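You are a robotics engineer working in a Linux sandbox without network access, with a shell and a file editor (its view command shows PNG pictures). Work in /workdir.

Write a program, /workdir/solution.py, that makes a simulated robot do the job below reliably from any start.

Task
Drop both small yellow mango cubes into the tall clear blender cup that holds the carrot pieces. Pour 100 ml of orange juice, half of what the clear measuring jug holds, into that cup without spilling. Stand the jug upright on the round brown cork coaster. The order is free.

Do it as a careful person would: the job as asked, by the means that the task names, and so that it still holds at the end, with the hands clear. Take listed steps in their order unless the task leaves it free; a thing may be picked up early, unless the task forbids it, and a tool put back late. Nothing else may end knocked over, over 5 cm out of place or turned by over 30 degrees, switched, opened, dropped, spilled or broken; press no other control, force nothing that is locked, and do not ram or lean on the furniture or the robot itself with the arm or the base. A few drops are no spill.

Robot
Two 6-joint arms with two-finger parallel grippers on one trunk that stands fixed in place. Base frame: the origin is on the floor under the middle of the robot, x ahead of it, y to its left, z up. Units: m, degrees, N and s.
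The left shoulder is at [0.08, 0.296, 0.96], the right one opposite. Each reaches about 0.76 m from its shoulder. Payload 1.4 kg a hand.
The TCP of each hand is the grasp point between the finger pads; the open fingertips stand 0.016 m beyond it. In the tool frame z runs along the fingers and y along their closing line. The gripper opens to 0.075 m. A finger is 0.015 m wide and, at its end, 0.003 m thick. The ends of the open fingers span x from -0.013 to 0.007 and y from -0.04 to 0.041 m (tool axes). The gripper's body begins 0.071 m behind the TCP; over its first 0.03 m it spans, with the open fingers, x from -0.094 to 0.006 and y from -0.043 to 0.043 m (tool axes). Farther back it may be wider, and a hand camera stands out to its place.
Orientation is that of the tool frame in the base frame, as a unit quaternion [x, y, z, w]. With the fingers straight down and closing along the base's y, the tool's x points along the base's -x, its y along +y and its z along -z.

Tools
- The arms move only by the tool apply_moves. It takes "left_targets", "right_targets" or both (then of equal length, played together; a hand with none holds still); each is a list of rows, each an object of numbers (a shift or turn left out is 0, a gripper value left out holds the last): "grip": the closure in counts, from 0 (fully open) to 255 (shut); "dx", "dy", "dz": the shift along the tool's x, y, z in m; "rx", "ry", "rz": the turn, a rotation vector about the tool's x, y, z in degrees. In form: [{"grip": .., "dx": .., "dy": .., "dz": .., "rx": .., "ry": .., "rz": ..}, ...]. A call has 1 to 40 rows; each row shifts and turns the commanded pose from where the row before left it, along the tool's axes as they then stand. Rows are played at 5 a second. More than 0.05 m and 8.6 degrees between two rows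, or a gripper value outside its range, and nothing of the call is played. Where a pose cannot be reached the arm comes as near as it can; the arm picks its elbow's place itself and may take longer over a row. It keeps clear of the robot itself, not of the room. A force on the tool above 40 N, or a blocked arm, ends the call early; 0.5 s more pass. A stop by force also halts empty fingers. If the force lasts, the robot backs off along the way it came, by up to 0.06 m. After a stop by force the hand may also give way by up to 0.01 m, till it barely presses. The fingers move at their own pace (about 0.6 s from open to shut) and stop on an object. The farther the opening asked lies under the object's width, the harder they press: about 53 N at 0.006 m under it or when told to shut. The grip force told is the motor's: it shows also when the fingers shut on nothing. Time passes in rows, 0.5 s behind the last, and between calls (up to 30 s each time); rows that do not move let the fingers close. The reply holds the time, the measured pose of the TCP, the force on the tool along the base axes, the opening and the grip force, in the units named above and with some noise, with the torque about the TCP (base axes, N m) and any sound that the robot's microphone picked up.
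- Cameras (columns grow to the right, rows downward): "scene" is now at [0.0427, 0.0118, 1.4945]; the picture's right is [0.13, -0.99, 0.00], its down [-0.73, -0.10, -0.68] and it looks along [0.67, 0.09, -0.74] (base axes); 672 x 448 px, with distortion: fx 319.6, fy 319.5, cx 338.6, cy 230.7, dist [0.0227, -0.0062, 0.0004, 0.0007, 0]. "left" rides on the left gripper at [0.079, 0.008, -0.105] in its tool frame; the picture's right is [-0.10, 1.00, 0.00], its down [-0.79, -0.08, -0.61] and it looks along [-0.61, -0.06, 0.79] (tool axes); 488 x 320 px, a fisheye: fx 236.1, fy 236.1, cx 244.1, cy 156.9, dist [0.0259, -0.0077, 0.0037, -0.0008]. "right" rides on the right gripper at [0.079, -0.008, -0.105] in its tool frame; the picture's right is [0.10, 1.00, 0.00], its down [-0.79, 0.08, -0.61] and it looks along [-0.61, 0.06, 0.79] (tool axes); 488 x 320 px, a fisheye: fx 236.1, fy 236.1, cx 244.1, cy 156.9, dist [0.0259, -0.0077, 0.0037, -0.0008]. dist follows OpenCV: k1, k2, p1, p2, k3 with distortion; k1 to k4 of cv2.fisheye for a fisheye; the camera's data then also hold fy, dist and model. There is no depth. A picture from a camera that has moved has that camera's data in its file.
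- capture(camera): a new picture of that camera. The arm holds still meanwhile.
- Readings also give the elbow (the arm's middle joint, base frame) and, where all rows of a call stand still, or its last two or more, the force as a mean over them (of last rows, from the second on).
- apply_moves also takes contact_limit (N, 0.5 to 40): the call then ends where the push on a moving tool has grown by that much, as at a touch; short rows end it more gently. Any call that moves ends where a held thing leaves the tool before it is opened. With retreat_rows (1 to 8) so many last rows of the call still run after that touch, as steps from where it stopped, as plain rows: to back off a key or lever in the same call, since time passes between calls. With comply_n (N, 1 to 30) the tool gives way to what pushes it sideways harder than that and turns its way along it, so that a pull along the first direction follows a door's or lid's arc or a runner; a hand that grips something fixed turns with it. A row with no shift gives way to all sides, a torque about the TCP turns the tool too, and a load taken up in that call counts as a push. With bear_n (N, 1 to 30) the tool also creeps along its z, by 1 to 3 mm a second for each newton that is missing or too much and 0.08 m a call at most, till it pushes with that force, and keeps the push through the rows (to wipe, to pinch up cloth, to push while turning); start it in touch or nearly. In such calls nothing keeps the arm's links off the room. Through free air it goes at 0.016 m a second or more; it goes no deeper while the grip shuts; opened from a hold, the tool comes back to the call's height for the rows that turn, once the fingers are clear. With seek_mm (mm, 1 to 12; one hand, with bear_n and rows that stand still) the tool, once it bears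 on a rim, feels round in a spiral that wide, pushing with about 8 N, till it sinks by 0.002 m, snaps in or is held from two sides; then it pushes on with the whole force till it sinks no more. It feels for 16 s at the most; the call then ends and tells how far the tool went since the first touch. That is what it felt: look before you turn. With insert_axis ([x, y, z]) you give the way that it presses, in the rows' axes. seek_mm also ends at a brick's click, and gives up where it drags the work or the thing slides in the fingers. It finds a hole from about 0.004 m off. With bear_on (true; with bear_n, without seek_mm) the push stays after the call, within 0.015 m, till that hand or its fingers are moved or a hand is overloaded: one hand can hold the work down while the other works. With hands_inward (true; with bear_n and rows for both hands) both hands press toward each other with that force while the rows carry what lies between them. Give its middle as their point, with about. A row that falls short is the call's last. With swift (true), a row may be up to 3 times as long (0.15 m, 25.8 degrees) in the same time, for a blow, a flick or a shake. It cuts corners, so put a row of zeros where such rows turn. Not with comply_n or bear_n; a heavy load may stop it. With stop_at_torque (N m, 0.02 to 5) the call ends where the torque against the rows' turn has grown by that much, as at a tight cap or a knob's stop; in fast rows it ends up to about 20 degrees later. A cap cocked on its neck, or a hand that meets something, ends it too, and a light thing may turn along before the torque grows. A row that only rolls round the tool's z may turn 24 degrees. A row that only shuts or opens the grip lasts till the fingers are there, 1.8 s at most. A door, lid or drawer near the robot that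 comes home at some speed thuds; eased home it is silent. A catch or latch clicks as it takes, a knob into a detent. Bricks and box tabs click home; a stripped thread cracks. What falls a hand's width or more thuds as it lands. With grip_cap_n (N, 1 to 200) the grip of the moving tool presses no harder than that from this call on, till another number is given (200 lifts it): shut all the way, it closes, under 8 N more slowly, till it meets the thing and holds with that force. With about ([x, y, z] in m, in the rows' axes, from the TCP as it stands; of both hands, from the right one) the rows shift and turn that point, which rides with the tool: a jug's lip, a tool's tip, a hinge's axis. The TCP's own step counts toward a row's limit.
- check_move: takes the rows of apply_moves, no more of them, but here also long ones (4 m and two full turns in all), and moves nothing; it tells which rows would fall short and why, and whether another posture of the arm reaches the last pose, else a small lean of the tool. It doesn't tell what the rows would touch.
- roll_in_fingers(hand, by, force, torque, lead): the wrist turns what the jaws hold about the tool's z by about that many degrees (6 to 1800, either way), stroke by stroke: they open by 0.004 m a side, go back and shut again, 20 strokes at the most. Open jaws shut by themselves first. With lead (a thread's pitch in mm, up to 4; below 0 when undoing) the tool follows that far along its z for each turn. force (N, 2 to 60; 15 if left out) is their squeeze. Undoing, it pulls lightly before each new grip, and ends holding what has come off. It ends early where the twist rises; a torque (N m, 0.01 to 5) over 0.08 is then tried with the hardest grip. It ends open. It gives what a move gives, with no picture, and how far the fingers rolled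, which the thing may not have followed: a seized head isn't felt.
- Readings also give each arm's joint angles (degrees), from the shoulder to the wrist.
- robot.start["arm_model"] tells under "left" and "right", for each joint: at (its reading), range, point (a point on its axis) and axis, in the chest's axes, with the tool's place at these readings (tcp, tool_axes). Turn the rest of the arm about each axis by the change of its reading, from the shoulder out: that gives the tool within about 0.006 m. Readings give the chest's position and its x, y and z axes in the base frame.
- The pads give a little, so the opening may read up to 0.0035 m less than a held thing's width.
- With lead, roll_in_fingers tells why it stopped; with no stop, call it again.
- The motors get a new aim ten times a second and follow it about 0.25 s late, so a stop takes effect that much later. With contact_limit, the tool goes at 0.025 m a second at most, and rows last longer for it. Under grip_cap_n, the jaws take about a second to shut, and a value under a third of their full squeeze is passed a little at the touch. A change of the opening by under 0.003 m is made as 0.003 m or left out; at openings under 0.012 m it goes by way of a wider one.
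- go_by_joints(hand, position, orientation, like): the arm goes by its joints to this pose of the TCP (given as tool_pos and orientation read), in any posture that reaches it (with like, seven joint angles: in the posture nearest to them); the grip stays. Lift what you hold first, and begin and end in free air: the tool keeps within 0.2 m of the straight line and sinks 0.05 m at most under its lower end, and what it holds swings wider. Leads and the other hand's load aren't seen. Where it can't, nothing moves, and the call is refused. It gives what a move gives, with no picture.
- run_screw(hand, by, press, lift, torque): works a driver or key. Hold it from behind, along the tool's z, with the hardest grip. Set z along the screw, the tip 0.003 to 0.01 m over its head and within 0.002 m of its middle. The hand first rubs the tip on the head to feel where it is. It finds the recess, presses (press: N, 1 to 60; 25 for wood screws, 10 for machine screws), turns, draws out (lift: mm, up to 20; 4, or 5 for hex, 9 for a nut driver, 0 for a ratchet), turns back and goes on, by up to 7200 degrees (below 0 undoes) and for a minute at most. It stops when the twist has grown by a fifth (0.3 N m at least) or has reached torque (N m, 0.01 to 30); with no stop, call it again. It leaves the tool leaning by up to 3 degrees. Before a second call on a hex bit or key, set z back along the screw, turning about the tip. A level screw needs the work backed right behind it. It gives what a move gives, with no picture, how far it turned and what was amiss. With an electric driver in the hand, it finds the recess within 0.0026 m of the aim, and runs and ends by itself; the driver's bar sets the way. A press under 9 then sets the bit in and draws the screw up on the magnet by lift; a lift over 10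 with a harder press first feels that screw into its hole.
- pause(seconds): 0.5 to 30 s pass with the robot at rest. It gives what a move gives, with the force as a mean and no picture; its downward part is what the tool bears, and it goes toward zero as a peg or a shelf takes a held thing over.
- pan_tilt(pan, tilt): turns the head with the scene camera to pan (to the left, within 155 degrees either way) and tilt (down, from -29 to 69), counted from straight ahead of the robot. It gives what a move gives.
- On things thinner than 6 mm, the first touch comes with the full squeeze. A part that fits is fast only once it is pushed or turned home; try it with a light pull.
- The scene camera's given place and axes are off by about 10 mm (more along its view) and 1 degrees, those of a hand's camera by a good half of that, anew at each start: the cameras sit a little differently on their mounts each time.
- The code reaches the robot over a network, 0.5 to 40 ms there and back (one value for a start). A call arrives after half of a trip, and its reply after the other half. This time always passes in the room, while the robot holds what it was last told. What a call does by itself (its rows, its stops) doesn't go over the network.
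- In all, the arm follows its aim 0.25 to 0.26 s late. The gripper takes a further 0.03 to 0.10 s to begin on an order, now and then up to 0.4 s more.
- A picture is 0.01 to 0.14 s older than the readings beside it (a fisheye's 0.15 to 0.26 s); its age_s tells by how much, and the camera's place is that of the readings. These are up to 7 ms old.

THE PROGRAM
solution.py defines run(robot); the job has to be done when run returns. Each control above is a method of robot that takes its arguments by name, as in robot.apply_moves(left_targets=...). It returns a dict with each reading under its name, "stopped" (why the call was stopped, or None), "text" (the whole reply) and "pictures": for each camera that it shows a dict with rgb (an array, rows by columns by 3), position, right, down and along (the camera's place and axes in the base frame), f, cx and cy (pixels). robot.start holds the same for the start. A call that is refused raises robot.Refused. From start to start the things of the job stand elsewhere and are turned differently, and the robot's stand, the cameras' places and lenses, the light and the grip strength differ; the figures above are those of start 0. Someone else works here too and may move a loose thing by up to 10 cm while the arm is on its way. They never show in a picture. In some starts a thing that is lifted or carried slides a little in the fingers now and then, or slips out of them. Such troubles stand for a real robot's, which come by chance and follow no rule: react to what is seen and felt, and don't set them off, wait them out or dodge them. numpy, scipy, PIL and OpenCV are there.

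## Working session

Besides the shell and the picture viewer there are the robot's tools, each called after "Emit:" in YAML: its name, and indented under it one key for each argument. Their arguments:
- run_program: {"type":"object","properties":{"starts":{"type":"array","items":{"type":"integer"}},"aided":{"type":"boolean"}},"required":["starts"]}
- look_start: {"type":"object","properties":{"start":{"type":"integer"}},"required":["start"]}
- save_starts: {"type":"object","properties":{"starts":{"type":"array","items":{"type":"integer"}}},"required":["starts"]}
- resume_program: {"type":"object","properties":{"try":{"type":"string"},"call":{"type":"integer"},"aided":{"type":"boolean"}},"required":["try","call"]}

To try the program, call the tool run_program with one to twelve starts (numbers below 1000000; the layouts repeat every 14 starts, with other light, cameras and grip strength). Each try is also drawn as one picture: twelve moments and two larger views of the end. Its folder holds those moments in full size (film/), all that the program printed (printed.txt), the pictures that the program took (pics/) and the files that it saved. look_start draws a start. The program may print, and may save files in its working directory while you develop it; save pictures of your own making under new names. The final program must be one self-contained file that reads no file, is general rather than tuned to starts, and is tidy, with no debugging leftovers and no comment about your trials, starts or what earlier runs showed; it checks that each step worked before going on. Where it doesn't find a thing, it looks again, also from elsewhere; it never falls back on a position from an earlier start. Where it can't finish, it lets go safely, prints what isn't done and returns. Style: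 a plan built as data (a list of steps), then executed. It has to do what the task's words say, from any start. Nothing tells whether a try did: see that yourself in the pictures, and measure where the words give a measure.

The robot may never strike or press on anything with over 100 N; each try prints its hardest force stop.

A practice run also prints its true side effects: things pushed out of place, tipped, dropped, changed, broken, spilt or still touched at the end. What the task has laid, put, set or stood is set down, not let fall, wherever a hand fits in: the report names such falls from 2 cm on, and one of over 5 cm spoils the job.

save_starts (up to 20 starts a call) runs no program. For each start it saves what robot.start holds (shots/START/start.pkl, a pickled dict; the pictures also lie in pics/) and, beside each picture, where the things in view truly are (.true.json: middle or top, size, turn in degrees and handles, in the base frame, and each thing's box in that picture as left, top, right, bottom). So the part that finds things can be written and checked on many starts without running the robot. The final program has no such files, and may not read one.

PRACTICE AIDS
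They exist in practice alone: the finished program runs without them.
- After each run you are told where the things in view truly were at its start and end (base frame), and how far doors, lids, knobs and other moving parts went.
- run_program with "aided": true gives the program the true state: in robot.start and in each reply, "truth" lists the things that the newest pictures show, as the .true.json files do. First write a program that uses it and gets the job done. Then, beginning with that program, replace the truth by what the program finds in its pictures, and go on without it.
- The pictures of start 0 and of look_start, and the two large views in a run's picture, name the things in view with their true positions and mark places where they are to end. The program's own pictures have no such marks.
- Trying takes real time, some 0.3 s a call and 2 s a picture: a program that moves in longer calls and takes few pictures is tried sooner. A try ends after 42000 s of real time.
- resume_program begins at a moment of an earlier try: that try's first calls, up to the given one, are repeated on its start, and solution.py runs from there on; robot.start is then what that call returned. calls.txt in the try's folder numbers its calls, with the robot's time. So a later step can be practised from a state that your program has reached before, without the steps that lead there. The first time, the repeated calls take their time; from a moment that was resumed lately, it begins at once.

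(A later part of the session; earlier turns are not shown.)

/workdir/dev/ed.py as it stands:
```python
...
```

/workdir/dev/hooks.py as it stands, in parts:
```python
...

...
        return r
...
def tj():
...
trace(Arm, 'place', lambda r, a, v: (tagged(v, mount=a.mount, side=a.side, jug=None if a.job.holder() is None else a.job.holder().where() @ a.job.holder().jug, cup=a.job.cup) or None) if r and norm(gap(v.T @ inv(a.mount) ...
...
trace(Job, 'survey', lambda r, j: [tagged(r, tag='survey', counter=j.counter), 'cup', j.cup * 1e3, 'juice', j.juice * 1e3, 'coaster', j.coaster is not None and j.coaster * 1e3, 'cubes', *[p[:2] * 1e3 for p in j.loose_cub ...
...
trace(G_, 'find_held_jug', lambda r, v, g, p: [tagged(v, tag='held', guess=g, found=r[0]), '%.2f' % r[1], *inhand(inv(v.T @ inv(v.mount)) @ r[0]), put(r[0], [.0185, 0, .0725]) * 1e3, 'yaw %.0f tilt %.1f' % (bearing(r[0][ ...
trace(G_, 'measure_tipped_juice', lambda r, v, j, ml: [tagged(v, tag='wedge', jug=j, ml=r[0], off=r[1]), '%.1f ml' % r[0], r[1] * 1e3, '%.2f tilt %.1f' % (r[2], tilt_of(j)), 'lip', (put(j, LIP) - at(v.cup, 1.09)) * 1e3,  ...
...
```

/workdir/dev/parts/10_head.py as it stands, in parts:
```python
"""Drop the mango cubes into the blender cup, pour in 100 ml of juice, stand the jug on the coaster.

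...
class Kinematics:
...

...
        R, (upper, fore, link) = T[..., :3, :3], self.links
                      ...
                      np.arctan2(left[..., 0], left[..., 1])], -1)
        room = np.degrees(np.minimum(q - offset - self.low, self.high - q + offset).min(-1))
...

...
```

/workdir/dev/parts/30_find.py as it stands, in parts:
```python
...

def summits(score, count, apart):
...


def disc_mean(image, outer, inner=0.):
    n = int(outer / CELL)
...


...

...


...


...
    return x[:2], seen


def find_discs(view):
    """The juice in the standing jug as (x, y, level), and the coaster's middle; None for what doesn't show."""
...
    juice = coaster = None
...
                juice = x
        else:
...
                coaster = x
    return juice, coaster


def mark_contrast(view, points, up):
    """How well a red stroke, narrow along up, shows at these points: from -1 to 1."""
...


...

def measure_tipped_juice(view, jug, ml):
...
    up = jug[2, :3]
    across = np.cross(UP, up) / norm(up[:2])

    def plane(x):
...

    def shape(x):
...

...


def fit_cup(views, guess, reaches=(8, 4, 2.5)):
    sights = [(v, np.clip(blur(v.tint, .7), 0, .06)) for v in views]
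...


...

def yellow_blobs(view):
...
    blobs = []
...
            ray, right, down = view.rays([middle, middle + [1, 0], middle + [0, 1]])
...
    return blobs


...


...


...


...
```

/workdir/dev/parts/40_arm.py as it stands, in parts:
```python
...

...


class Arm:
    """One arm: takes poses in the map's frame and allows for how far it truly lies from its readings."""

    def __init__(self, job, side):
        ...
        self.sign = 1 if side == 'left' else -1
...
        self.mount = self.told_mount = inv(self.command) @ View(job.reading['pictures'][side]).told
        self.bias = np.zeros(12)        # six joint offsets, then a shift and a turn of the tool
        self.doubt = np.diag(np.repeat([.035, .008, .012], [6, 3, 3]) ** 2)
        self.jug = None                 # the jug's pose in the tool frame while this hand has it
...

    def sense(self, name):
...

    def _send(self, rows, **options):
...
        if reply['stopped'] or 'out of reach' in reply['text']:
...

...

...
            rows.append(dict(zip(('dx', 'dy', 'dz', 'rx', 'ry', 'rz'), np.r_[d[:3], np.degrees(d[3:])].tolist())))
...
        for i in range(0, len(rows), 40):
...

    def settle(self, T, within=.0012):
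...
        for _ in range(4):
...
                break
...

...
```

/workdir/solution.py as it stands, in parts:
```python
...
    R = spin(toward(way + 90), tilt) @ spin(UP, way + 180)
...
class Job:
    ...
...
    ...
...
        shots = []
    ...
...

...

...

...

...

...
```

```bash
cd /workdir/dev; python3 - <<'E'
import re
def sub(p,a,b):
    s=open(p).read(); assert a in s,(p,a); open(p,'w').write(s.replace(a,b))
def between(p,a,b,new):
    s=open(p).read(); i=s.index(a); j=s.index(b,i) if b else len(s); open(p,'w').write(s[:i]+new+s[j:])
open('ed.py','w').write('''def sub(p,a,b):
    import glob; p=glob.glob('/workdir/dev/parts/'+p+'*')[0] if p[0].isdigit() else p
    s=open(p).read(); assert a in s,(p,a); open(p,'w').write(s.replace(a,b))
def between(p,a,b,new):
    import glob; p=glob.glob('/workdir/dev/parts/'+p+'*')[0] if p[0].isdigit() else p
    s=open(p).read(); i=s.index(a); j=s.index(b,i+1) if b else len(s); open(p,'w').write(s[:i]+new+s[j:])
''')
p='parts/30_find.py'
between(p,'def summits','def disc_mean','''def summits(score, count, apart):
    """The highest separate peaks of a plan image, as counter points."""
    score, found = score * IN_REACH, []
    while len(found) < count and score.max() > 0:
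        found.append(GRID.reshape(-1, 3)[score.argmax()])
        score = score * (norm(GRID - found[-1], axis=-1) > apart)
    return found


''')
between(p,'def find_discs','def mark_contrast','''def juicy(view):
    """Warmth, with the glare of a lamp on the juice counted in."""
    glare = ndimage.binary_opening(view.rgb.min(2) > 215, np.ones((4, 4)))
    return np.maximum(view.warm, .65 * blur(glare.astype(np.float32), .8))


def fit_juice(views, guess, foot=TABLE, reaches=(8, 4, 2.5)):
    return fit_outline([(v, juicy(v)) for v in views], lambda x: standing_juice(x, foot), guess, [.02] * 3, reaches)


def fit_coaster(views, guess):
    disc = np.r_[ring(COASTER_R, TABLE + .001), ring(COASTER_R, TABLE + COASTER_H)]
    x, seen = fit_outline([(v, v.warm) for v in views], lambda y: disc * [y[2], y[2], 1] + at(y, 0), at(guess, 1),
                          [.02, .02, .003])
    return x[:2], seen


def find_discs(view):
    """The juice in the standing jug as (x, y, level), and the coaster's middle; None for what doesn't show."""
    tan = view.plan(((juicy(view) > .25) & (np.abs(view.tint + .02) < .07)).astype(np.float32), TABLE + .012)
    grey = np.log(view.rgb.mean(2) + 20)
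    rough = np.abs(blur(grey, .6) - blur(grey, 1.8))
    juice = coaster = None
    for p in summits(disc_mean(tan, .054) - disc_mean(tan, .08, .064) - .25, 6, .07):
        inside, around = (view.pixels(np.r_[ring(r, .01), ring(r + .015, .01)] + p) for r in (.015, .085))
        roughness = np.median(sample(rough, inside)) / (np.median(sample(rough, around)) + 1e-4)
        if np.percentile(sample(view.warm, inside), 60) - roughness > .37:
            x, seen = fit_juice([view], at(p, .025))
            if juice is None and seen > .55 and .006 < x[2] < .07:
                juice = x
        else:
            x, seen = fit_coaster([view], p)
            if coaster is None and seen > .5 and np.median(sample(view.tint, inside)) < 0:
                coaster = x
    return juice, coaster


''')
between(p,'def measure_tipped_juice','def fit_cup','''def measure_tipped_juice(view, jug, ml):
    """From the outline of the juice in a tipped jug: the ml, how far the jug is off, and the share seen."""
    up = jug[2, :3]
    across = np.cross(UP, up) / norm(up[:2])

    def plane(x):
        return x[0], rot(x[1] * across) @ up

    def shape(x):
        return put(shifted(jug, x[2:]) @ pose(rot(-x[1] * across), np.zeros(3)), juice_points(*plane(x)))

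    x, seen = fit_outline([(view, view.warm)], shape, [juice_level(ml, up), 0, 0, 0, 0],
                          [.01, .002, .0006, .0006, .0006], (14, 7, 3, 2.5))
    return juice_ml(*plane(x)), x[2:], seen


''')
between(p,'def bare_counter',None,'''def cell(X):
    """The plan's indices of points."""
    ij = np.round((X[..., :2] - GRID[0, 0, :2]) / CELL).astype(int)
    return tuple(np.moveaxis(np.clip(ij, 0, np.array(GRID.shape[:2]) - 1), -1, 0))


def meeting_point(sights, z, firm):
    """The point nearest to these (origin, direction) rays, drawn toward height z; and the widest miss."""
    across = [np.eye(3) - np.outer(d, d) for _, d in sights]
    weight = [(.2 * d[2] / (o[2] - z)) ** 2 if o[2] - z > .2 else 1 for o, d in sights]
    A = sum(w * a for w, a in zip(weight, across)) + firm * np.outer(UP, UP)
    p = np.linalg.solve(A, sum(w * a @ o for w, a, (o, _) in zip(weight, across, sights)) + firm * z * UP)
    return p, max(norm(a @ (p - o)) for a, (o, _) in zip(across, sights))


''')
between(p,'def cube_colour','def cell','''def yellow_blobs(view):
    """Patches of mango colour: the direction to each one's middle, and the angle that it spans."""
    r, g, b = np.moveaxis(view.rgb, 2, 0)
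    yellow = ndimage.binary_opening((view.tint < -.07) & (view.warm > .5), np.ones((2, 2)))
    blobs = []
    for outline in cv2.findContours(yellow.astype(np.uint8), cv2.RETR_EXTERNAL, cv2.CHAIN_APPROX_SIMPLE)[0]:
        patch = cv2.fillConvexPoly(np.zeros(yellow.shape, np.uint8), cv2.convexHull(outline), 1) > 0
        own = patch & yellow
        if own.sum() >= max(12, .7 * patch.sum()) and np.median((g - b)[own] / np.maximum(r - b, 1)[own]) < .76:
            middle = np.argwhere(patch).mean(0)[::-1]
            ray, right, down = view.rays([middle, middle + [1, 0], middle + [0, 1]])
            blobs.append((view.T[:3, :3] @ ray, np.sqrt(patch.sum() * norm(np.cross(right - ray, down - ray)))))
    return blobs


def find_cubes(view):
    """The middles of cube-sized patches, taken to lie as high as the board; the likeliest first."""
    eye, found = view.T[:3, 3], []
    for ray, angle in yellow_blobs(view):
        far = (BOARD + CUBE / 2 - eye[2]) / min(ray[2], -1e-3)
        if .6 < angle * far / CUBE < 1.6 and IN_REACH[cell(eye + far * ray)]:
            found.append((abs(angle * far - 1.1 * CUBE), eye + far * ray))
    return [p for _, p in sorted(found, key=lambda item: item[0])]


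def sight_cube(view, guess, within):
    """The ray (origin, direction) to a cube-sized patch near a guess, or None."""
    eye = view.T[:3, 3]
    far = norm(guess - eye)
    near = [ray for ray, angle in yellow_blobs(view)
            if norm(eye + far * ray - guess) < within and .6 < angle * far / CUBE < 1.7]
    return (eye, max(near, key=lambda ray: ray @ (guess - eye))) if near else None


''')
p='parts/10_head.py'
sub(p,'def solve(self, T):','def solve(self, T, offset=np.zeros(6)):')
sub(p,'"""Joint angles for tool poses, and the degrees left to the nearest limit."""','"""Joint angles for tool poses, and the degrees left to the nearest limit if they read less by an offset."""')
sub(p,'''np.minimum(q - self.low, self.high - q).min(-1))
        return q, np.minimum(room, np.degrees(bend) - 15)''','''np.minimum(q - offset - self.low, self.high - q + offset).min(-1))
        return q, np.minimum(room, np.degrees(bend - max(offset[2], 0)) - 12)''')
p='parts/40_arm.py'
sub(p,'class Arm:','''HAND = np.array([[-.002, .02, .002, .012], [-.002, -.02, .002, .012], [-.017, .028, -.03, .024],
                 [-.017, -.028, -.03, .024], [-.02, .03, -.068, .03], [-.02, -.03, -.068, .03],
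                 [-.068, .03, -.07, .03], [-.068, -.03, -.07, .03], [-.044, 0, -.115, .045],
                 [-.044, 0, -.166, .05], [-.1, 0, -.166, .04], [.035, 0, -.125, .015],
                 [.087, 0, -.115, .026]])       # balls (x, y, z, r) round fingers, wrist and, last, the camera
JUG_BALLS = np.array([[0, 0, .055, .055], [0, 0, .105, .064], [.088, 0, .05, .02], [.088, 0, .11, .02],
                      [-.058, 0, .135, .014]])
GIVE = np.radians([0, 2.2, 3.8, 17, 17, 15])    # how far each joint yields to the full jug, per metre of lever
ROOM, CLEAR = 4, .025                           # degrees kept from joint limits, metres kept from things


class Arm:''')
sub(p,"""        self.jug = None                 # the jug's pose in the tool frame while this hand has it
""","""        self.jug = None                 # the jug's pose in the tool frame while this hand has it
        self.load = 0.                  # the weight that it bears, in full jugs
        self.trim = np.zeros(6)         # what settling has added to the joints' aims
        self.home = pose(aim(-10 * self.sign, 56), [.24, .47 * self.sign, 1.11])
""")
between(p,'    def drive(',None,'''    def _aim_for(self, T):
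        """The command that brings the tool to T, against the sag under its load."""
        T = self.as_read(T)
        q = self.kin.solve(T)[0] + self.trim
        if self.load:
            lever = T[:3, :3] @ put(self.jug, .045 * UP)
            q = q + self.load * GIVE * (self.kin.jacobian(T).T @ np.r_[UP, np.cross(lever, UP)])
        q[2] = max(q[2], np.radians(9) - self.kin.crook)
        return self.kin.tool(np.clip(q, self.kin.low + .01, self.kin.high - .01))

    def follow(self, poses, step=.03, turn=7., rest=0):
        """Go through these poses in straight lines, easing in and out, by at most step and turn a row."""
        path = np.concatenate([line(A, B) for A, B in zip([self.goal] + list(poses), poses)])
        aims = [self.command] + [self._aim_for(T) for T in path]
        hops = np.array([gap(B, A) for A, B in zip(aims, aims[1:])])
        run = np.r_[0, np.cumsum(np.maximum(norm(hops[:, :3], axis=1) / step,
                                            np.degrees(norm(hops[:, 3:], axis=1)) / turn) + 1e-9)]
        count = int(run[-1]) + 3
        pace = np.minimum(np.minimum(np.arange(count), np.arange(count)[::-1]) + 1, 3)
        rows, last = [], self.command
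        for place in np.interp(np.cumsum(pace) / pace.sum() * run[-1], run, np.arange(len(run))):
            i = min(int(place), len(hops) - 1)
            T = nudged(aims[i], hops[i] * (place - i))
            d, last = gap(inv(last) @ T, np.eye(4)), T
            rows.append(dict(zip(('dx', 'dy', 'dz', 'rx', 'ry', 'rz'), np.r_[d[:3], np.degrees(d[3:])].tolist())))
        rows += [{'dz': 0.}] * rest
        self.command, self.goal = last, path[-1]
        for i in range(0, len(rows), 40):
            self._send(rows[i:i + 40])

    def settle(self, T, within=.0012):
        """Go to T, and push on against the joints' friction and sag until the tool is there."""
        self.follow([T], .01, 3)
        for _ in range(4):
            off = gap(self.as_read(T), self.read())
            if norm(off[:3]) < within and norm(off[3:]) < 6 * within:
                break
            lag = self.kin.solve(self.as_read(T))[0] - self.kin.solve(self.read())[0]
            self.trim = np.clip(self.trim + .8 * lag, -.06, .06)
            self.follow([T], .01, 3)

    def grip(self, opening, force=200):
        self._send([{'grip': round(255 * (1 - opening / .075))}, {'dz': 0.}], grip_cap_n=force)
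        return float(self.sense('opening'))

    def balls(self, T, jug=None):
        """Balls round the hand, what it holds and the forearm, at tool poses: their middles and radii."""
        own = HAND if jug is None else np.r_[HAND, np.c_[put(jug, JUG_BALLS[:, :3]), JUG_BALLS[:, 3]]]
        middles = own[:, :3] @ np.swapaxes(T[..., :3, :3], -1, -2) + T[..., None, :3, 3]
        return np.concatenate([middles, self.kin.forearm(self.kin.solve(T)[0])], -2), np.r_[own[:, 3], [.05] * 4]

    def room(self, T):
        """The degrees left to the nearest joint limit at tool poses."""
        T = np.array(T)
        T[..., :3, 3] -= self.bias[6:9]
        T[..., :3, :3] = rot(-self.bias[9:]) @ T[..., :3, :3]
        return self.kin.solve(T, self.bias[:6])[1]

    def clearance(self, T, jug=None):
        other = self.job.other(self)
        balls = self.balls(T, jug)
        return np.minimum(self.job.clearance(*balls), balls_apart(*balls, *other.balls(other.where(), other.jug)))

    def route(self, goal):
        """The poses of a short clear way to the goal (A* over a lattice); a held jug stays upright."""
        nodes = [self.goal, goal]
        for T, back, rise in itertools.product(nodes[:2], (0, .05, .12), (0, .04, .1)):
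            nodes.append(shifted(T, rise * UP - back * toward(bearing(T[:3, 2]))))
        for swing, far, z in itertools.product(range(-75, 76, 15), (.28, .38, .48, .56), (1.02, 1.07, 1.125, 1.18)):
            turns = [aim(swing, 20), aim(swing, 45)] if self.jug is None else \\
                [spin(UP, swing + off - bearing(goal[:3, 2])) @ goal[:3, :3] for off in (-30, 0, 30)]
            nodes += [pose(R, at(self.kin.base + far * toward(swing), z)) for R in turns]
        nodes = np.array(nodes)
        room, clear = self.room(nodes), self.clearance(nodes, self.jug)

        def allowed(poses):
            """Near the two ends, as little leeway will do as they have themselves."""
            away = norm(poses[:, None, :3, 3] - nodes[:2, :3, 3], axis=-1)
            need = np.minimum(CLEAR, (clear[:2] - .004 + .2 * away).min(1))
            return (self.room(poses) > min(ROOM, *room[:2] - 1)) & (self.clearance(poses, self.jug) > need)

        def length(a, b):
            d = gap(nodes[a], nodes[b])
            return norm(d[:3]) + .1 * norm(d[3:]) + .03

        usable, done, queue = np.flatnonzero(allowed(nodes)), set(), [(0, 0, [0])]
        while queue:
            _, spent, way = heapq.heappop(queue)
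            if way[-1] in done or len(way) > 1 and not allowed(line(nodes[way[-2]], nodes[way[-1]])).all():
                continue
            if way[-1] == 1:
                return nodes[way[1:]]
            done.add(way[-1])
            for i in set(usable) - done:
                cost = spent + length(way[-1], i)
                heapq.heappush(queue, (cost + (i != 1) * length(i, 1), cost, way + [i]))
        raise Trouble(f'the {self.side} arm has no clear way')

    def travel(self, goal):
        self.trim = np.zeros(6)
        self.follow(self.route(goal), *((.03, 7) if self.jug is None else (.018, 5)))


def balls_apart(middles, radii, others, their_radii):
    """The least gap between each set of balls and one other set."""
    return (norm(middles[..., None, :] - others, axis=-1) - radii[:, None] - their_radii).min((-1, -2))


''')
between(p,'    def _send','    def _aim_for','''    def _send(self, rows, **options):
        reply = self.job.reading = self.job.robot.apply_moves(**{f'{self.side}_targets': rows}, **options)
        if reply['stopped'] or 'out of reach' in reply['text']:
            self.goal, self.trim = self.where(), np.zeros(6)
            self.command = self.read() if 'now the measured one' in reply['text'] else self._aim_for(self.goal)
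            raise Trouble(reply['stopped'] or f'the {self.side} arm fell short')

''')
sub(p,"        self.command = self.read()\n        self.mount","        self.command = self.goal = self.read()\n        self.mount")
E
cat > parts/50_job.py <<'E'
# ---------------------------------------------------------------- ways to hold and tip the jug

def rim_grasp(azimuth, side):
    """The tool's pose in the jug's frame, pinching the wall so far round from the handle (side 1: jug on the right)."""
    return pose(spin(toward(azimuth + 90), 2.2) @ aim(azimuth - 82 * side, 30), .0575 * toward(azimuth) + .133 * UP)


def tipped_jug(cup, way, tilt):
    """The jug's pose, tipped toward a heading; its lip comes over the cup as its wall clears the cup's rim."""
    R = spin(toward(way + 90), tilt) @ spin(UP, way + 180)
    back, high = (np.interp(tilt, [0, 30, 50, 64], v) for v in ([.08, .048, .016, .012], [.02, .042, .034, .02]))
    return pose(R, at(cup, TABLE + CUP_H + high) - back * toward(way) - R @ LIP)


def standing(place, yaw, z=TABLE):
    return pose(spin(UP, yaw), at(place, z))


def tilt_of(jug):
    return np.degrees(np.arccos(min(jug[2, 2], 1)))


GRASPS = [(azimuth * way, side) for azimuth in (27, 36, 45, 65, 85, 105, 125) for way in (1, -1) for side in (1, -1)]
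TILTS = 0, 15, 30, 42, 54, 66, 78
READY = 54          # degrees of tilt at which the juice is still well short of the lip
ML_PER_DEGREE = 15


# ---------------------------------------------------------------- the job

class Job:
    def __init__(self, robot):
        self.robot, self.reading = robot, robot.start
        self.arms = [Arm(self, 'left'), Arm(self, 'right')]
        self.map = self.counter = self.clutter = None
        self.cup = self.coaster = self.juice = self.handle = None
        self.floor = np.full(GRID.shape[:2], TABLE)
        self.foot = TABLE               # the height that the jug stands at
        self.dropped = 0                # cubes
        self.full = self.left = None    # ml in the jug before pouring, and now

    def other(self, arm):
        return self.arms[arm is self.arms[0]]

    def holder(self):
        return next((arm for arm in self.arms if arm.jug is not None), None)

    def clearance(self, middles, radii, with_jug=True, with_clutter=True):
        """The least gap from each set of balls to the counter, the trunk, the cup and the standing jug."""
        posts = [((0, 0), .11, 1.6)]
        if self.cup is not None:
            posts.append((self.cup, CUP_R + .002, TABLE + CUP_H))
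        if with_jug and self.juice is not None and self.holder() is None:
            place, top = self.juice[:2], self.foot + JUG_H
            if self.handle is None:
                posts.append((place, .108, top))
            else:
                posts += [(place + out * toward(self.handle)[:2], r, top) for out, r in ((0, .061), (.085, .025), (-.05, .02))]
        floor = self.floor[cell(middles)] if with_clutter else TABLE
        least = np.where(middles[..., 0] > .2, middles[..., 2] - floor, 1)
        for place, r, top in posts:
            out, over = norm(middles[..., :2] - place, axis=-1) - r, middles[..., 2] - top
            least = np.minimum(least, np.where((out > 0) & (over > 0), np.hypot(out, over), np.maximum(out, over)))
        return (least - radii).min(-1)

    # ------------------------------------------------------------ looking

    def calibrate(self):
        """Draw both arms back, make the map, and find where the cameras and hands truly are."""
        shots = []
        for arm in self.arms:
            y, views = arm.goal[1, 3], [arm.snap()]
            arm.follow([pose(aim(0, 78), [min(arm.goal[0, 3], .27), y, 1.04]),
                        pose(aim(-15 * arm.sign, 62), [.25, .33 * arm.sign, 1.09])])
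            views.append(arm.snap())
            arm.follow([arm.home])
            views.append(arm.snap())
            arm.mount = find_mount(views, arm.told_mount, float(arm.sense('opening')))
            shots += [(arm, view) for view in views]
        self.robot.pan_tilt(pan=0, tilt=48)
        self.map = Map(View(self.robot.capture(camera='scene')['pictures']['scene']))
        shots = [(arm, view) for arm, view in shots if arm.place(view)]
        if len({arm.side for arm, _ in shots}) < 2:
            raise Trouble("a hand camera's pictures don't match the counter")
        self.map.level([view for _, view in shots])
        for arm, view in shots:
            arm.learn(view)
            arm.goal = arm.where()
        flat = np.concatenate([hit(self.map.view.T, view.ties[1]) for _, view in shots])
        hull = cv2.convexHull(np.stack(cell(flat)[::-1], -1).astype(np.int32))
        self.counter = cv2.fillConvexPoly(np.zeros(GRID.shape[:2], np.uint8), hull, 1) > 0

    def overview(self):
        view = View(self.robot.capture(camera='scene')['pictures']['scene'])
        view.T = view.told @ inv(self.map.view.told) @ self.map.view.T
        if norm(gap(view.told, self.map.view.told)) > .002:
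            self.map.locate(view)
        return view

    def viewpoints(self):
        """Pictures of the counter: from the head, and then, for as long as more are asked for, from elsewhere."""
        yield self.overview()
        for arm in self.arms:
            if arm.jug is None:
                arm.travel(pose(aim(-25 * arm.sign, 52), [.3, .2 * arm.sign, 1.15]))
                yield arm.look()
                arm.travel(arm.home)
        for pan in 25, -25:
            self.robot.pan_tilt(pan=pan, tilt=50)
            view = self.overview()
            self.robot.pan_tilt(pan=0, tilt=48)
            yield view

    def seek(self, name, finder, first=None):
        for view in itertools.chain([first] if first else [], self.viewpoints()):
            found = finder(view)
            if found is not None:
                return found
        raise Trouble(f'{name} is not to be seen')

    def park(self):
        for arm in self.arms:
            if arm.jug is None and norm(gap(arm.goal, arm.home)[:3]) > .03:
                arm.travel(arm.home)

    def survey(self):
        """With the hands drawn back, find the cup, the jug, the coaster, and what else lies about."""
        self.park()
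        view = self.overview()
        self.cup = self.seek('the blender cup', find_cup, view)
        juice = self.seek('the jug', lambda v: find_discs(v)[0], view)
        if self.juice is None or norm(juice[:2] - self.juice[:2]) > .008:
            self.juice, self.handle = juice, None
        self.coaster = find_discs(view)[1]
        things = ndimage.binary_opening(view.plan(np.abs(view.warm)) > .25, np.ones((5, 5)))
        things &= norm(GRID[..., :2] - 1.03 * juice[:2], axis=-1) > .085
        if self.coaster is not None:
            things &= norm(GRID[..., :2] - self.coaster, axis=-1) > .063
        self.clutter = CELL * ndimage.distance_transform_edt(~things)
        self.floor = np.where(self.clutter < .055, TABLE + .05, TABLE)
        return view

    def check_cup(self, views):
        """Bring the cup's place up to date from these hand pictures and the head's; True if it has hardly moved."""
        views, known = [self.overview()] + views, self.cup
        fresh = find_cup(views[0])
        for guess in [known] if fresh is None else [fresh, known]:
            good = [v for v in views if fit_cup([v], guess, (14, 6, 3))[1] > .2]
            if good:
                self.cup = fit_cup(good, guess, (14, 6, 3, 2.5))[0]
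                return norm(self.cup - known) < .012
        raise Trouble('the blender cup is no longer where it was')

    # ------------------------------------------------------------ the mango cubes

    def loose_cubes(self, view):
        """The cubes that a picture shows outside the cup."""
        cup = cv2.convexHull(view.pixels(CUP_POINTS + at(self.cup, TABLE)).astype(np.float32))
        return [p for p in find_cubes(view) if cv2.pointPolygonTest(cup, view.pixels(p).tolist(), False) < 0]

    def over_cup(self, arm, high):
        """The steepest tool pose that an arm can hold this high over the cup's mouth, or None."""
        heading = bearing(self.cup - arm.kin.base[:2])
        for pitch, off in itertools.product(range(45, -15, -5), (0, 20, -20)):
            low, top = (pose(aim(heading + off, pitch), at(self.cup, TABLE + CUP_H + z)) for z in (.025, .055))
            if arm.room([low, top]).min() > ROOM and arm.clearance(top) > .02:
                return shifted(low, (high - .025) * UP)
        return None

    def cube_grasp(self, cube, arms):
        """The arm and tool axes that take a cube most steeply and clearly."""
        options = []
        for arm in arms:
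            if self.over_cup(arm, .03) is None:
                continue
            turns = list(itertools.product(range(-50, 51, 10), range(28, 62, 2)))
            low = np.array([pose(aim(bearing(cube - arm.kin.base) + off, pitch), cube + .008 * UP) for off, pitch in turns])
            room = arm.room(low)
            middles, radii = arm.balls(low)
            clear = self.clearance(middles + .03 * UP, radii, with_clutter=False) - 0
            clear = np.minimum(self.clearance(np.maximum(middles, [-9, -9, TABLE + .09]), radii, with_clutter=False), .03)
            for (off, pitch), T, r, c in zip(turns, low, room, clear):
                if r > ROOM and c > .004:
                    options.append((pitch - .15 * abs(off) + 800 * c + .3 * min(r, 20), arm, T[:3, :3]))
        if not options:
            raise Trouble('a mango cube lies out of reach')
        return max(options, key=lambda option: option[0])[1:]

    def pick_cube(self, cube, eye):
        """Take the cube that was seen from eye at about this place; returns the arm that holds it."""
        arm, R = self.cube_grasp(cube, self.arms)
        back = toward(bearing(R[:, 2]))
        sights = [(eye, (cube - eye) / norm(cube - eye))]
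        arm.grip(.056)
        for away, high, within in (.075, .07, .045), (.035, .045, .02), (.012, .034, .012):
            above = pose(R, cube + high * UP - away * back)
            if len(sights) == 1:
                arm.travel(above)
            else:
                arm.follow([above], .015)
            sight = sight_cube(arm.look(), cube, within)
            if sight is not None:
                sights.append(sight)
                cube, miss = meeting_point(sights, cube[2], .002)
            if sight is None or miss > .012 or not TABLE < cube[2] < TABLE + .08:
                raise Trouble('the mango cube is no longer where it was')
        rest = min((TABLE, BOARD), key=lambda z: abs(z + CUBE / 2 - cube[2]))
        rest = rest if abs(rest + CUBE / 2 - cube[2]) < .005 else cube[2] - CUBE / 2
        grasp = pose(R, at(cube, rest + .003 - R[2] @ [.007, 0, .016]))
        arm.settle(grasp)
        arm.look()
        arm.settle(grasp)
        width = arm.grip(0, 4)
        arm.follow([shifted(grasp, .03 * UP - .01 * back), shifted(grasp, .06 * UP - .05 * back)], .015)
        if not .012 < width < .04 or arm.sense('opening') < .012:
            raise Trouble('the fingers did not get the mango cube')
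        return arm

    def drop_cube(self):
        def cube_and_eye(view):
            return next(((cube, view.T[:3, 3]) for cube in self.loose_cubes(view)), None)

        arm = self.pick_cube(*self.seek('a mango cube', cube_and_eye, self.survey()))
        for _ in range(3):
            above = self.over_cup(arm, .055)
            if above is None:
                raise Trouble('the blender cup is out of reach')
            arm.travel(above)
            if self.check_cup([arm.look()]):
                break
        arm.settle(pose(above[:3, :3], at(self.cup, TABLE + CUP_H + .025)), .002)
        if arm.sense('opening') < .012:
            raise Trouble('the mango cube slipped out on the way')
        arm.grip(.05)
        arm.follow([above], .015)
        arm.look()
        self.dropped += 1

    # ------------------------------------------------------------ choosing how to move the jug

    def ease(self, arm, grasp, jugs):
        """How easily an arm can take or leave the jug at these poses: 1 is well, under 0 not at all."""
        tools = np.array(jugs) @ grasp
        high = tools.copy()
        high[..., 2, 3] += .045
        room = np.minimum(arm.room(tools), arm.room(high))
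        bent = np.degrees(np.abs(arm.kin.solve(tools)[0][..., 4]))
        clear = self.clearance(*arm.balls(tools), with_jug=False)
        return np.minimum.reduce([(room - ROOM) / 15, (clear - .012) / .03, (70 - bent) / 25, np.ones(room.shape)])

    def free_stands(self, places, z):
        """The jug's poses at these places that keep its handle off the cup."""
        jugs = np.array([standing(p, yaw, z) for p in places for yaw in range(0, 360, 10)])
        balls = JUG_BALLS[:, :3] @ np.swapaxes(jugs[:, :3, :3], 1, 2) + jugs[:, None, :3, 3]
        off_cup = norm(balls[..., :2] - self.cup, axis=-1) - JUG_BALLS[:, 3] - CUP_R
        return jugs[(off_cup[:, 2] > .03) & (off_cup[:, 4] > .012) & (self.clutter[cell(balls[:, 2])] > .01)]

    def spare_stands(self):
        inland = CELL * ndimage.distance_transform_edt(np.pad(self.counter, 1))[1:-1, 1:-1]
        free = (inland > .08) & (self.clutter > .075) & (norm(GRID[..., :2] - self.cup, axis=-1) > .135)
        free &= (GRID[..., 0] < .65) & (np.abs(GRID[..., 1]) < .42)
        if self.coaster is not None:
            free &= norm(GRID[..., :2] - self.coaster, axis=-1) > .115
        return self.free_stands(GRID[::14, ::14][free[::14, ::14]], TABLE)

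    def watch_pose(self, arm, grasp, way):
        """Where the other hand best sees the juice from the side during the pour: a merit and the tool pose."""
        helper = self.other(arm)
        jugs = np.array([tipped_jug(self.cup, way, tilt) for tilt in TILTS])
        deep = put(jugs[-2], [-.04, 0, .01])
        side, far, off = np.array(list(itertools.product(range(-90, 91, 10), (.24, .3, .36), (-30, -15, 0, 15, 30)))).T
        eyes = at(deep, TABLE + CUP_H - .005) - far[:, None] * toward(side)
        tools = np.array([pose(R, eye - R @ helper.mount[:3, 3]) for R, eye in zip((aim(a, 24) for a in side + off), eyes)])
        beside = np.abs(toward(side + 90)[:, :2] @ (self.cup - deep[:2]))
        merit = np.minimum(beside, .12) / .06 - 1 - 2 * (far - .24) - np.abs(off) / 150
        merit[(helper.room(tools) < ROOM + 4) | (self.clearance(*helper.balls(tools), with_jug=False) < .03)] = -1
        theirs, their_radii = arm.balls(jugs @ grasp, inv(grasp))
        for i in np.argsort(-merit):
            if merit[i] > 0 and balls_apart(theirs, their_radii, *helper.balls(tools[i])).min() > .04:
                return merit[i], tools[i]
        return -1, None

    def pour_way(self, arm, grasp):
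        """The best heading to tip the jug toward: its ease, the heading, and the watching hand's pose."""
        ways = np.arange(-180, 180, 6)
        jugs = np.array([[tipped_jug(self.cup, way, tilt) for tilt in TILTS] for way in ways])
        ease = np.minimum((arm.room(jugs @ grasp).min(1) - ROOM - 4) / 15, 1)
        ease[self.clearance(*arm.balls(jugs @ grasp), with_jug=False).min(1) < .02] = -1
        best = -1, None, None
        for i in np.flatnonzero(ease > 0):
            merit, watch = self.watch_pose(arm, grasp, ways[i])
            if min(merit, ease[i]) > best[0]:
                best = min(merit, ease[i]), ways[i], watch
        return best

    def plan_lifts(self, pour, held=None):
        """The fewest and easiest lifts that get the juice poured (if asked) and the jug onto the coaster.

        Returns the first of them: the arm, its grasp, whether it pours, and the poses that it may leave the jug in.
        """
        holds = [(arm, rim_grasp(*g), abs(g[0]) < 50) for arm in self.arms for g in GRASPS]
        if held:
            holds.append((held, inv(held.jug), False))
        spare, last = self.spare_stands(), self.free_stands([self.coaster], TABLE + COASTER_H)

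        def price(ease):
            return np.where(ease > 0, .8 * (1 - ease) ** 2, np.inf)

        def prices(jugs):
            return np.array([price(self.ease(arm, grasp, jugs)) for arm, grasp, _ in holds])

        via = prices(spare) + 2 * np.maximum(.19 - norm(spare[:, :2, 3] - self.cup, axis=1), 0)
        leave, stands = np.c_[via, prices(last)], np.r_[spare, last]
        tipping = np.array([price(np.array(self.pour_way(arm, grasp)[0])) if pour and fit else np.inf
                            for arm, grasp, fit in holds])
        after = np.r_[np.full(len(spare), np.inf), np.zeros(len(last))]     # the cost from each stand on, once poured
        before = np.full(len(stands), np.inf)
        for _ in range(3):
            emptied = (leave + after).min(1)
            filled = np.minimum((leave + before).min(1), tipping + emptied)
            after[:len(spare)] = (1 + via + emptied[:, None]).min(0)
            before[:len(spare)] = (1 + via + filled[:, None]).min(0)
        total = filled if pour else emptied
        if not held:
            total = total + prices([standing(self.juice, self.handle, self.foot)])[:, 0]
        i = len(holds) - 1 if held else total.argmin()
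        if not np.isfinite(total[i]):
            raise Trouble('the jug cannot be brought to where it is needed')
        pours = pour and tipping[i] + emptied[i] <= filled[i]
        cost = leave[i] + (before if pour and not pours else after) + .3 * norm(stands[:, :2, 3] - self.juice[:2], axis=1)
        cost += .001 * np.degrees(np.abs(holds[i][0].kin.solve(stands @ holds[i][1])[0][:, 4]))
        return holds[i][0], holds[i][1], pours, stands[cost.argmin()]

    # ------------------------------------------------------------ handling the jug

    def inspect_jug(self):
        """Look at the standing jug from nearby, till its place and the way its handle points are sure."""
        arm = min(self.arms, key=lambda a: norm(self.juice[:2] - a.kin.base[:2]))
        views = [self.overview()]
        arm.grip(0, 10)
        for round_by in 25, -25, 55, -55, 0:
            poses = np.array([pose(aim(heading, pitch), at(self.juice, z) - back * toward(heading))
                              for heading in [bearing(self.juice - arm.kin.base) + round_by]
                              for z in (1.09, 1.12) for back in (.11, .15) for pitch in (58, 52, 46, 40)])
            poses = poses[(arm.room(poses) > ROOM) & (arm.clearance(poses) > CLEAR)]
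            if not len(poses):
                continue
            arm.travel(poses[0])
            views.append(arm.look())
            juice, seen = fit_juice(views, self.juice, self.foot)
            if seen < .4:
                raise Trouble('the jug is no longer where it was')
            handle, lead = find_handle(views, juice, self.foot)
            if len(views) > 2 and lead > .12:
                self.juice, self.handle = juice, handle
                return
        raise Trouble("the jug's handle is not to be made out")

    def see_held_jug(self, arm):
        """Bring the jug's pose in the fingers up to date; returns how far its foot has moved in them."""
        view = arm.look()
        tool = view.T @ inv(arm.mount)
        jug, score = find_held_jug(view, tool @ arm.jug, tool[:3, 3])
        if score < .45:
            raise Trouble('the jug is not between the fingers')
        before, arm.jug = arm.jug, inv(tool) @ jug
        return norm(gap(arm.jug, before)[:3])

    def lift_jug(self, arm, grasp):
        jug = standing(self.juice, self.handle, self.foot)
        above = shifted(jug @ grasp, .042 * UP)
        if norm(gap(self.other(arm).goal, self.other(arm).home)[:3]) > .03:
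            self.other(arm).travel(self.other(arm).home)
        arm.grip(.036)
        arm.travel(above)
        arm.look()
        arm.settle(above, .002)
        arm.settle(jug @ grasp)
        arm.look()
        arm.settle(jug @ grasp)
        arm.grip(0, 15)
        if not .002 < arm.grip(0) < .011:
            arm.grip(.036)
            arm.follow([above], .01)
            raise Trouble("the fingers did not get the jug's wall")
        arm.jug, arm.load = inv(arm.where()) @ jug, self.weight()
        arm.follow([shifted(arm.goal, .035 * UP)], .01)
        self.see_held_jug(arm)

    def weight(self):
        return .38 + .62 * (juice_ml(self.juice[2]) if self.left is None else self.left) / 200

    def stand_jug(self, arm, stand):
        arm.travel(shifted(stand, .035 * UP) @ inv(arm.jug))
        self.see_held_jug(arm)
        arm.settle(shifted(stand, .012 * UP) @ inv(arm.jug))
        self.see_held_jug(arm)
        arm.settle(shifted(stand, .005 * UP) @ inv(arm.jug))
        down = shifted(stand, -.001 * UP) @ inv(arm.jug)
        arm.follow([down], .003)
        arm.load, arm.trim = 0., np.zeros(6)
        arm.follow([down], .006, 1.5)
        arm.grip(.036)
        arm.jug = None
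        self.foot, self.handle = stand[2, 3], bearing(stand[:3, 0])
        self.juice = at(stand[:3, 3], self.juice[2] if self.left is None else juice_level(self.left))
        arm.follow([shifted(down, .046 * UP)], .012)

    def take_jug(self, pour):
        """Pick the jug up by a hold that serves for pouring, or for reaching the coaster; restand it as need be."""
        for _ in range(4):
            self.survey()
            if self.coaster is None:
                self.coaster = self.seek('the coaster', lambda v: find_discs(v)[1])
            self.inspect_jug()
            arm, grasp, pours, stand = self.plan_lifts(pour)
            self.lift_jug(arm, grasp)
            if pours or not pour:
                return
            self.stand_jug(arm, stand)
        raise Trouble('no hold on the jug serves')

    def pour(self):
        arm = self.holder()
        helper = self.other(arm)
        _, way, watch = self.pour_way(arm, inv(arm.jug))
        if way is None:
            raise Trouble('the jug cannot be tipped over the cup from this hold')
        arm.travel(tipped_jug(self.cup, way, 0) @ inv(arm.jug))
        helper.grip(0, 10)
        helper.travel(watch)
        self.check_cup([helper.look()])
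        self.see_held_jug(arm)

        def tip(start, end, turn, rest=0):
            tilts = np.linspace(start, end, int(abs(end - start) / 6) + 2)[1:]
            arm.follow([tipped_jug(self.cup, way, tilt) @ inv(arm.jug) for tilt in tilts], .012, turn, rest)

        def measure():
            arm.look()
            self.overview()
            return measure_tipped_juice(helper.look(), arm.where() @ arm.jug, self.left or juice_ml(self.juice[2]))[0]

        arm.settle(tipped_jug(self.cup, way, 0) @ inv(arm.jug), .003)
        for start, end in (0, 35), (35, READY):
            tip(start, end, 2.5)
            self.see_held_jug(arm)
            arm.settle(tipped_jug(self.cup, way, end) @ inv(arm.jug), .002)
        self.full = self.left = measure()
        tilt = READY
        while self.full - self.left < POUR_ML - 5 and tilt < 78:
            more = 3 if tilt < 60 else 1
            tip(tilt, tilt + more, .5, 8)
            tilt += more
            self.left = measure()
            arm.load = self.weight()
        tip(tilt, READY, 3, 8)
        self.left = measure()
        tip(READY, 0, 3)
        self.park()

    def put_jug_away(self):
        for _ in range(3):
            if self.holder() is None:
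                self.take_jug(False)
            arm, _, _, stand = self.plan_lifts(False, self.holder())
            self.stand_jug(arm, stand)
            if stand[2, 3] > TABLE:
                self.park()
                return


E
python3 - <<'E'
from ed import *
sub('50',"            clear = self.clearance(middles + .03 * UP, radii, with_clutter=False) - 0\n","")
s=open('hooks.py').read()
s+='''
def trace(owner, name, fmt):
    f = owner[name] if isinstance(owner, dict) else getattr(owner, name)
    def g(*a, **k):
        try: r = f(*a, **k)
        except Trouble as e: say('#%d' % SPY.n, name, 'TROUBLE', e); raise
        try: t = fmt(r, *a, **k)
        except Exception as e: t = ['fmt', repr(e)]
        if t is not None: say('#%d' % SPY.n, name, *t)
        return r
    if isinstance(owner, dict): owner[name] = g
    else: setattr(owner, name, g)
def tj():
    j = things(SPY.last, 'measuring jug')
    return j and 'TRUE %s %s %s' % (np.array(j[0]['centre']) * 1e3, j[0]['yaw'], j[0]['tilt']) or ''
def inhand(jug):
    G = inv(jug); az = bearing(G[:3, 3]); side = 1 if wrap(az - bearing(G[:3, 2])) > 0 else -1
    return 'az %.1f side %d' % (az, side), gap(pose(spin(UP, -az), [0, 0, 0]) @ G, rim_grasp(0, side)) * U6
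def tagged(v, **k): v.__dict__.update(k); return ''
G_ = globals()
trace(Arm, 'place', lambda r, a, v: (tagged(v, mount=a.mount, side=a.side, jug=None if a.job.holder() is None else a.job.holder().where() @ a.job.holder().jug, cup=a.job.cup) or None) if r and norm(gap(v.T @ inv(a.mount), nudged(v.read, a._effect(v.read) @ a.bias))[:3]) < .006 or a.job.counter is None else [tagged(v, mount=a.mount, side=a.side, jug=None if a.job.holder() is None else a.job.holder().where() @ a.job.holder().jug, cup=a.job.cup), a.side, r and len(v.ties[0]), gap(v.T @ inv(a.mount), nudged(v.read, a._effect(v.read) @ a.bias)) * U6 if r else ''])
trace(Arm, 'grip', lambda r, a, o, f=200: [a.side, o, f, '->', r, a.sense('finger_force'), gap(a.where(), a.goal) * U6] if o == 0 and f != 10 or a.jug is not None else None)
trace(Job, 'calibrate', lambda r, j: [gap(j.map.view.T, j.map.view.told) * U6] + [gap(a.where(), a.read()) * U6 for a in j.arms])
trace(Job, 'survey', lambda r, j: [tagged(r, tag='survey', counter=j.counter), 'cup', j.cup * 1e3, 'juice', j.juice * 1e3, 'coaster', j.coaster is not None and j.coaster * 1e3, 'cubes', *[p[:2] * 1e3 for p in j.loose_cubes(r)]])
trace(Job, 'check_cup', lambda r, j, vs: [tagged(vs[0], tag='cup'), r, j.cup * 1e3, [round(float(fit_cup([v], j.cup)[1]), 2) for v in [SEEN[-1]] + vs], (fit_cup(vs[:1], j.cup)[0] - j.cup) * 1e3])
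trace(Job, 'cube_grasp', lambda r, j, c, *a: [r[0].side, c * 1e3, 'heading %.0f pitch %.0f' % (bearing(r[1][:, 2]), np.degrees(np.arcsin(-r[1][2, 2])))])
trace(G_, 'meeting_point', lambda r, s, *a: [tagged(SEEN[-1], tag='cube', cube=r[0]), r[0] * 1e3, 'miss %.1f' % (r[1] * 1e3)] if len(s) > 3 or tagged(SEEN[-1], tag='cube', cube=r[0]) else None)
trace(G_, 'find_handle', lambda r, vs, p, *a: [tagged(vs[-1], tag='inspect', juice=p), len(vs), '%.0f lead %.2f' % r, p * 1e3, '%.1f ml' % juice_ml(p[2]), tj()])
trace(G_, 'find_held_jug', lambda r, v, g, p: [tagged(v, tag='held', guess=g, found=r[0]), '%.2f' % r[1], *inhand(inv(v.T @ inv(v.mount)) @ r[0]), put(r[0], [.0185, 0, .0725]) * 1e3, 'yaw %.0f tilt %.1f' % (bearing(r[0][:3, 0]), tilt_of(r[0])), tj()])
trace(G_, 'measure_tipped_juice', lambda r, v, j, ml: [tagged(v, tag='wedge', jug=j, ml=r[0], off=r[1]), '%.1f ml' % r[0], r[1] * 1e3, '%.2f tilt %.1f' % (r[2], tilt_of(j)), 'lip', (put(j, LIP) - at(v.cup, 1.09)) * 1e3, tj()[-3:]])
trace(Job, 'plan_lifts', lambda r, j, *a: [r[0].side, inhand(inv(r[1]))[0], 'pours', r[2], r[3][:3, 3] * 1e3, '%.0f' % bearing(r[3][:3, 0])])
trace(Job, 'stand_jug', lambda r, j, a, s: [s[:3, 3] * 1e3, 't', j.reading['clock']])
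'''
open('hooks.py','w').write(s)
E
cat > e3.py <<'E'
@dev
def run(robot):
    job = Job(robot); job.calibrate()
    for i in range(2):
        try: job.drop_cube()
        except Trouble as e: say('TROUBLE', e)
    job.take_jug(True); job.pour(); job.put_jug_away(); job.survey(); job.inspect_jug(); job.park()
E
cat parts/*.py hooks.py e3.py > ../solution.py; python3 -c "import lab"
```

```text
(no output)
```

Emit:
run_program:
  starts: [2]
  aided: true

```text
start 2: the program ran to its end; ended at 290 s after 198 calls; force stops 0; side effects: none; picture: runs/005_start2/film.png
truly, at the start (base frame, m): mango piece middle [0.603, -0.109, 0.933], turned 162.0 degrees; blender cup middle [0.53, -0.001, 0.995], turned -90.0 degrees; mango piece middle [0.652, -0.312, 0.932], turned 12.0 degrees; measuring jug middle [0.511, 0.273, 0.972], turned 75.0 degrees; coaster middle [0.355, -0.218, 0.903], turned 92.0 degrees; top island utensil unit drawer middle [0.552, 0.33, 0.78], slid to 0.0 (shut 0.0, open 0.475); carrot piece middle [0.521, 0.004, 0.938], turned -39.0 degrees; carrot piece middle [0.548, 0.01, 0.964], turned 22.0 degrees; carrot piece middle [0.523, -0.007, 0.961], turned -5.0 degrees; carrot piece middle [0.523, -0.014, 0.985], turned 64.0 degrees; carrot piece middle [0.522, -0.001, 0.915], turned 5.0 degrees; carrot piece middle [0.544, 0.003, 0.914], turned 5.0 degrees; carrot piece middle [0.542, -0.016, 0.941], turned 12.0 degrees; mango middle [0.729, 0.352, 0.926], turned -21.0 degrees
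truly, at the end (base frame, m): mango piece middle [0.549, -0.173, 0.91], turned 58.0 degrees; blender cup middle [0.53, -0.001, 0.995], turned -90.0 degrees; measuring jug middle [0.376, -0.203, 0.978], turned -3.0 degrees; coaster middle [0.355, -0.218, 0.903], turned 92.0 degrees
truly, parts that move: top island utensil unit drawer slides from 0 (shut) to 475 (open) mm: 0 at the start, 0 to 0 on the way, 0 at the end; second island utensil unit drawer slides from 0 (shut) to 475 (open) mm: 0 at the start, 0 to 0 on the way, 0 at the end
```

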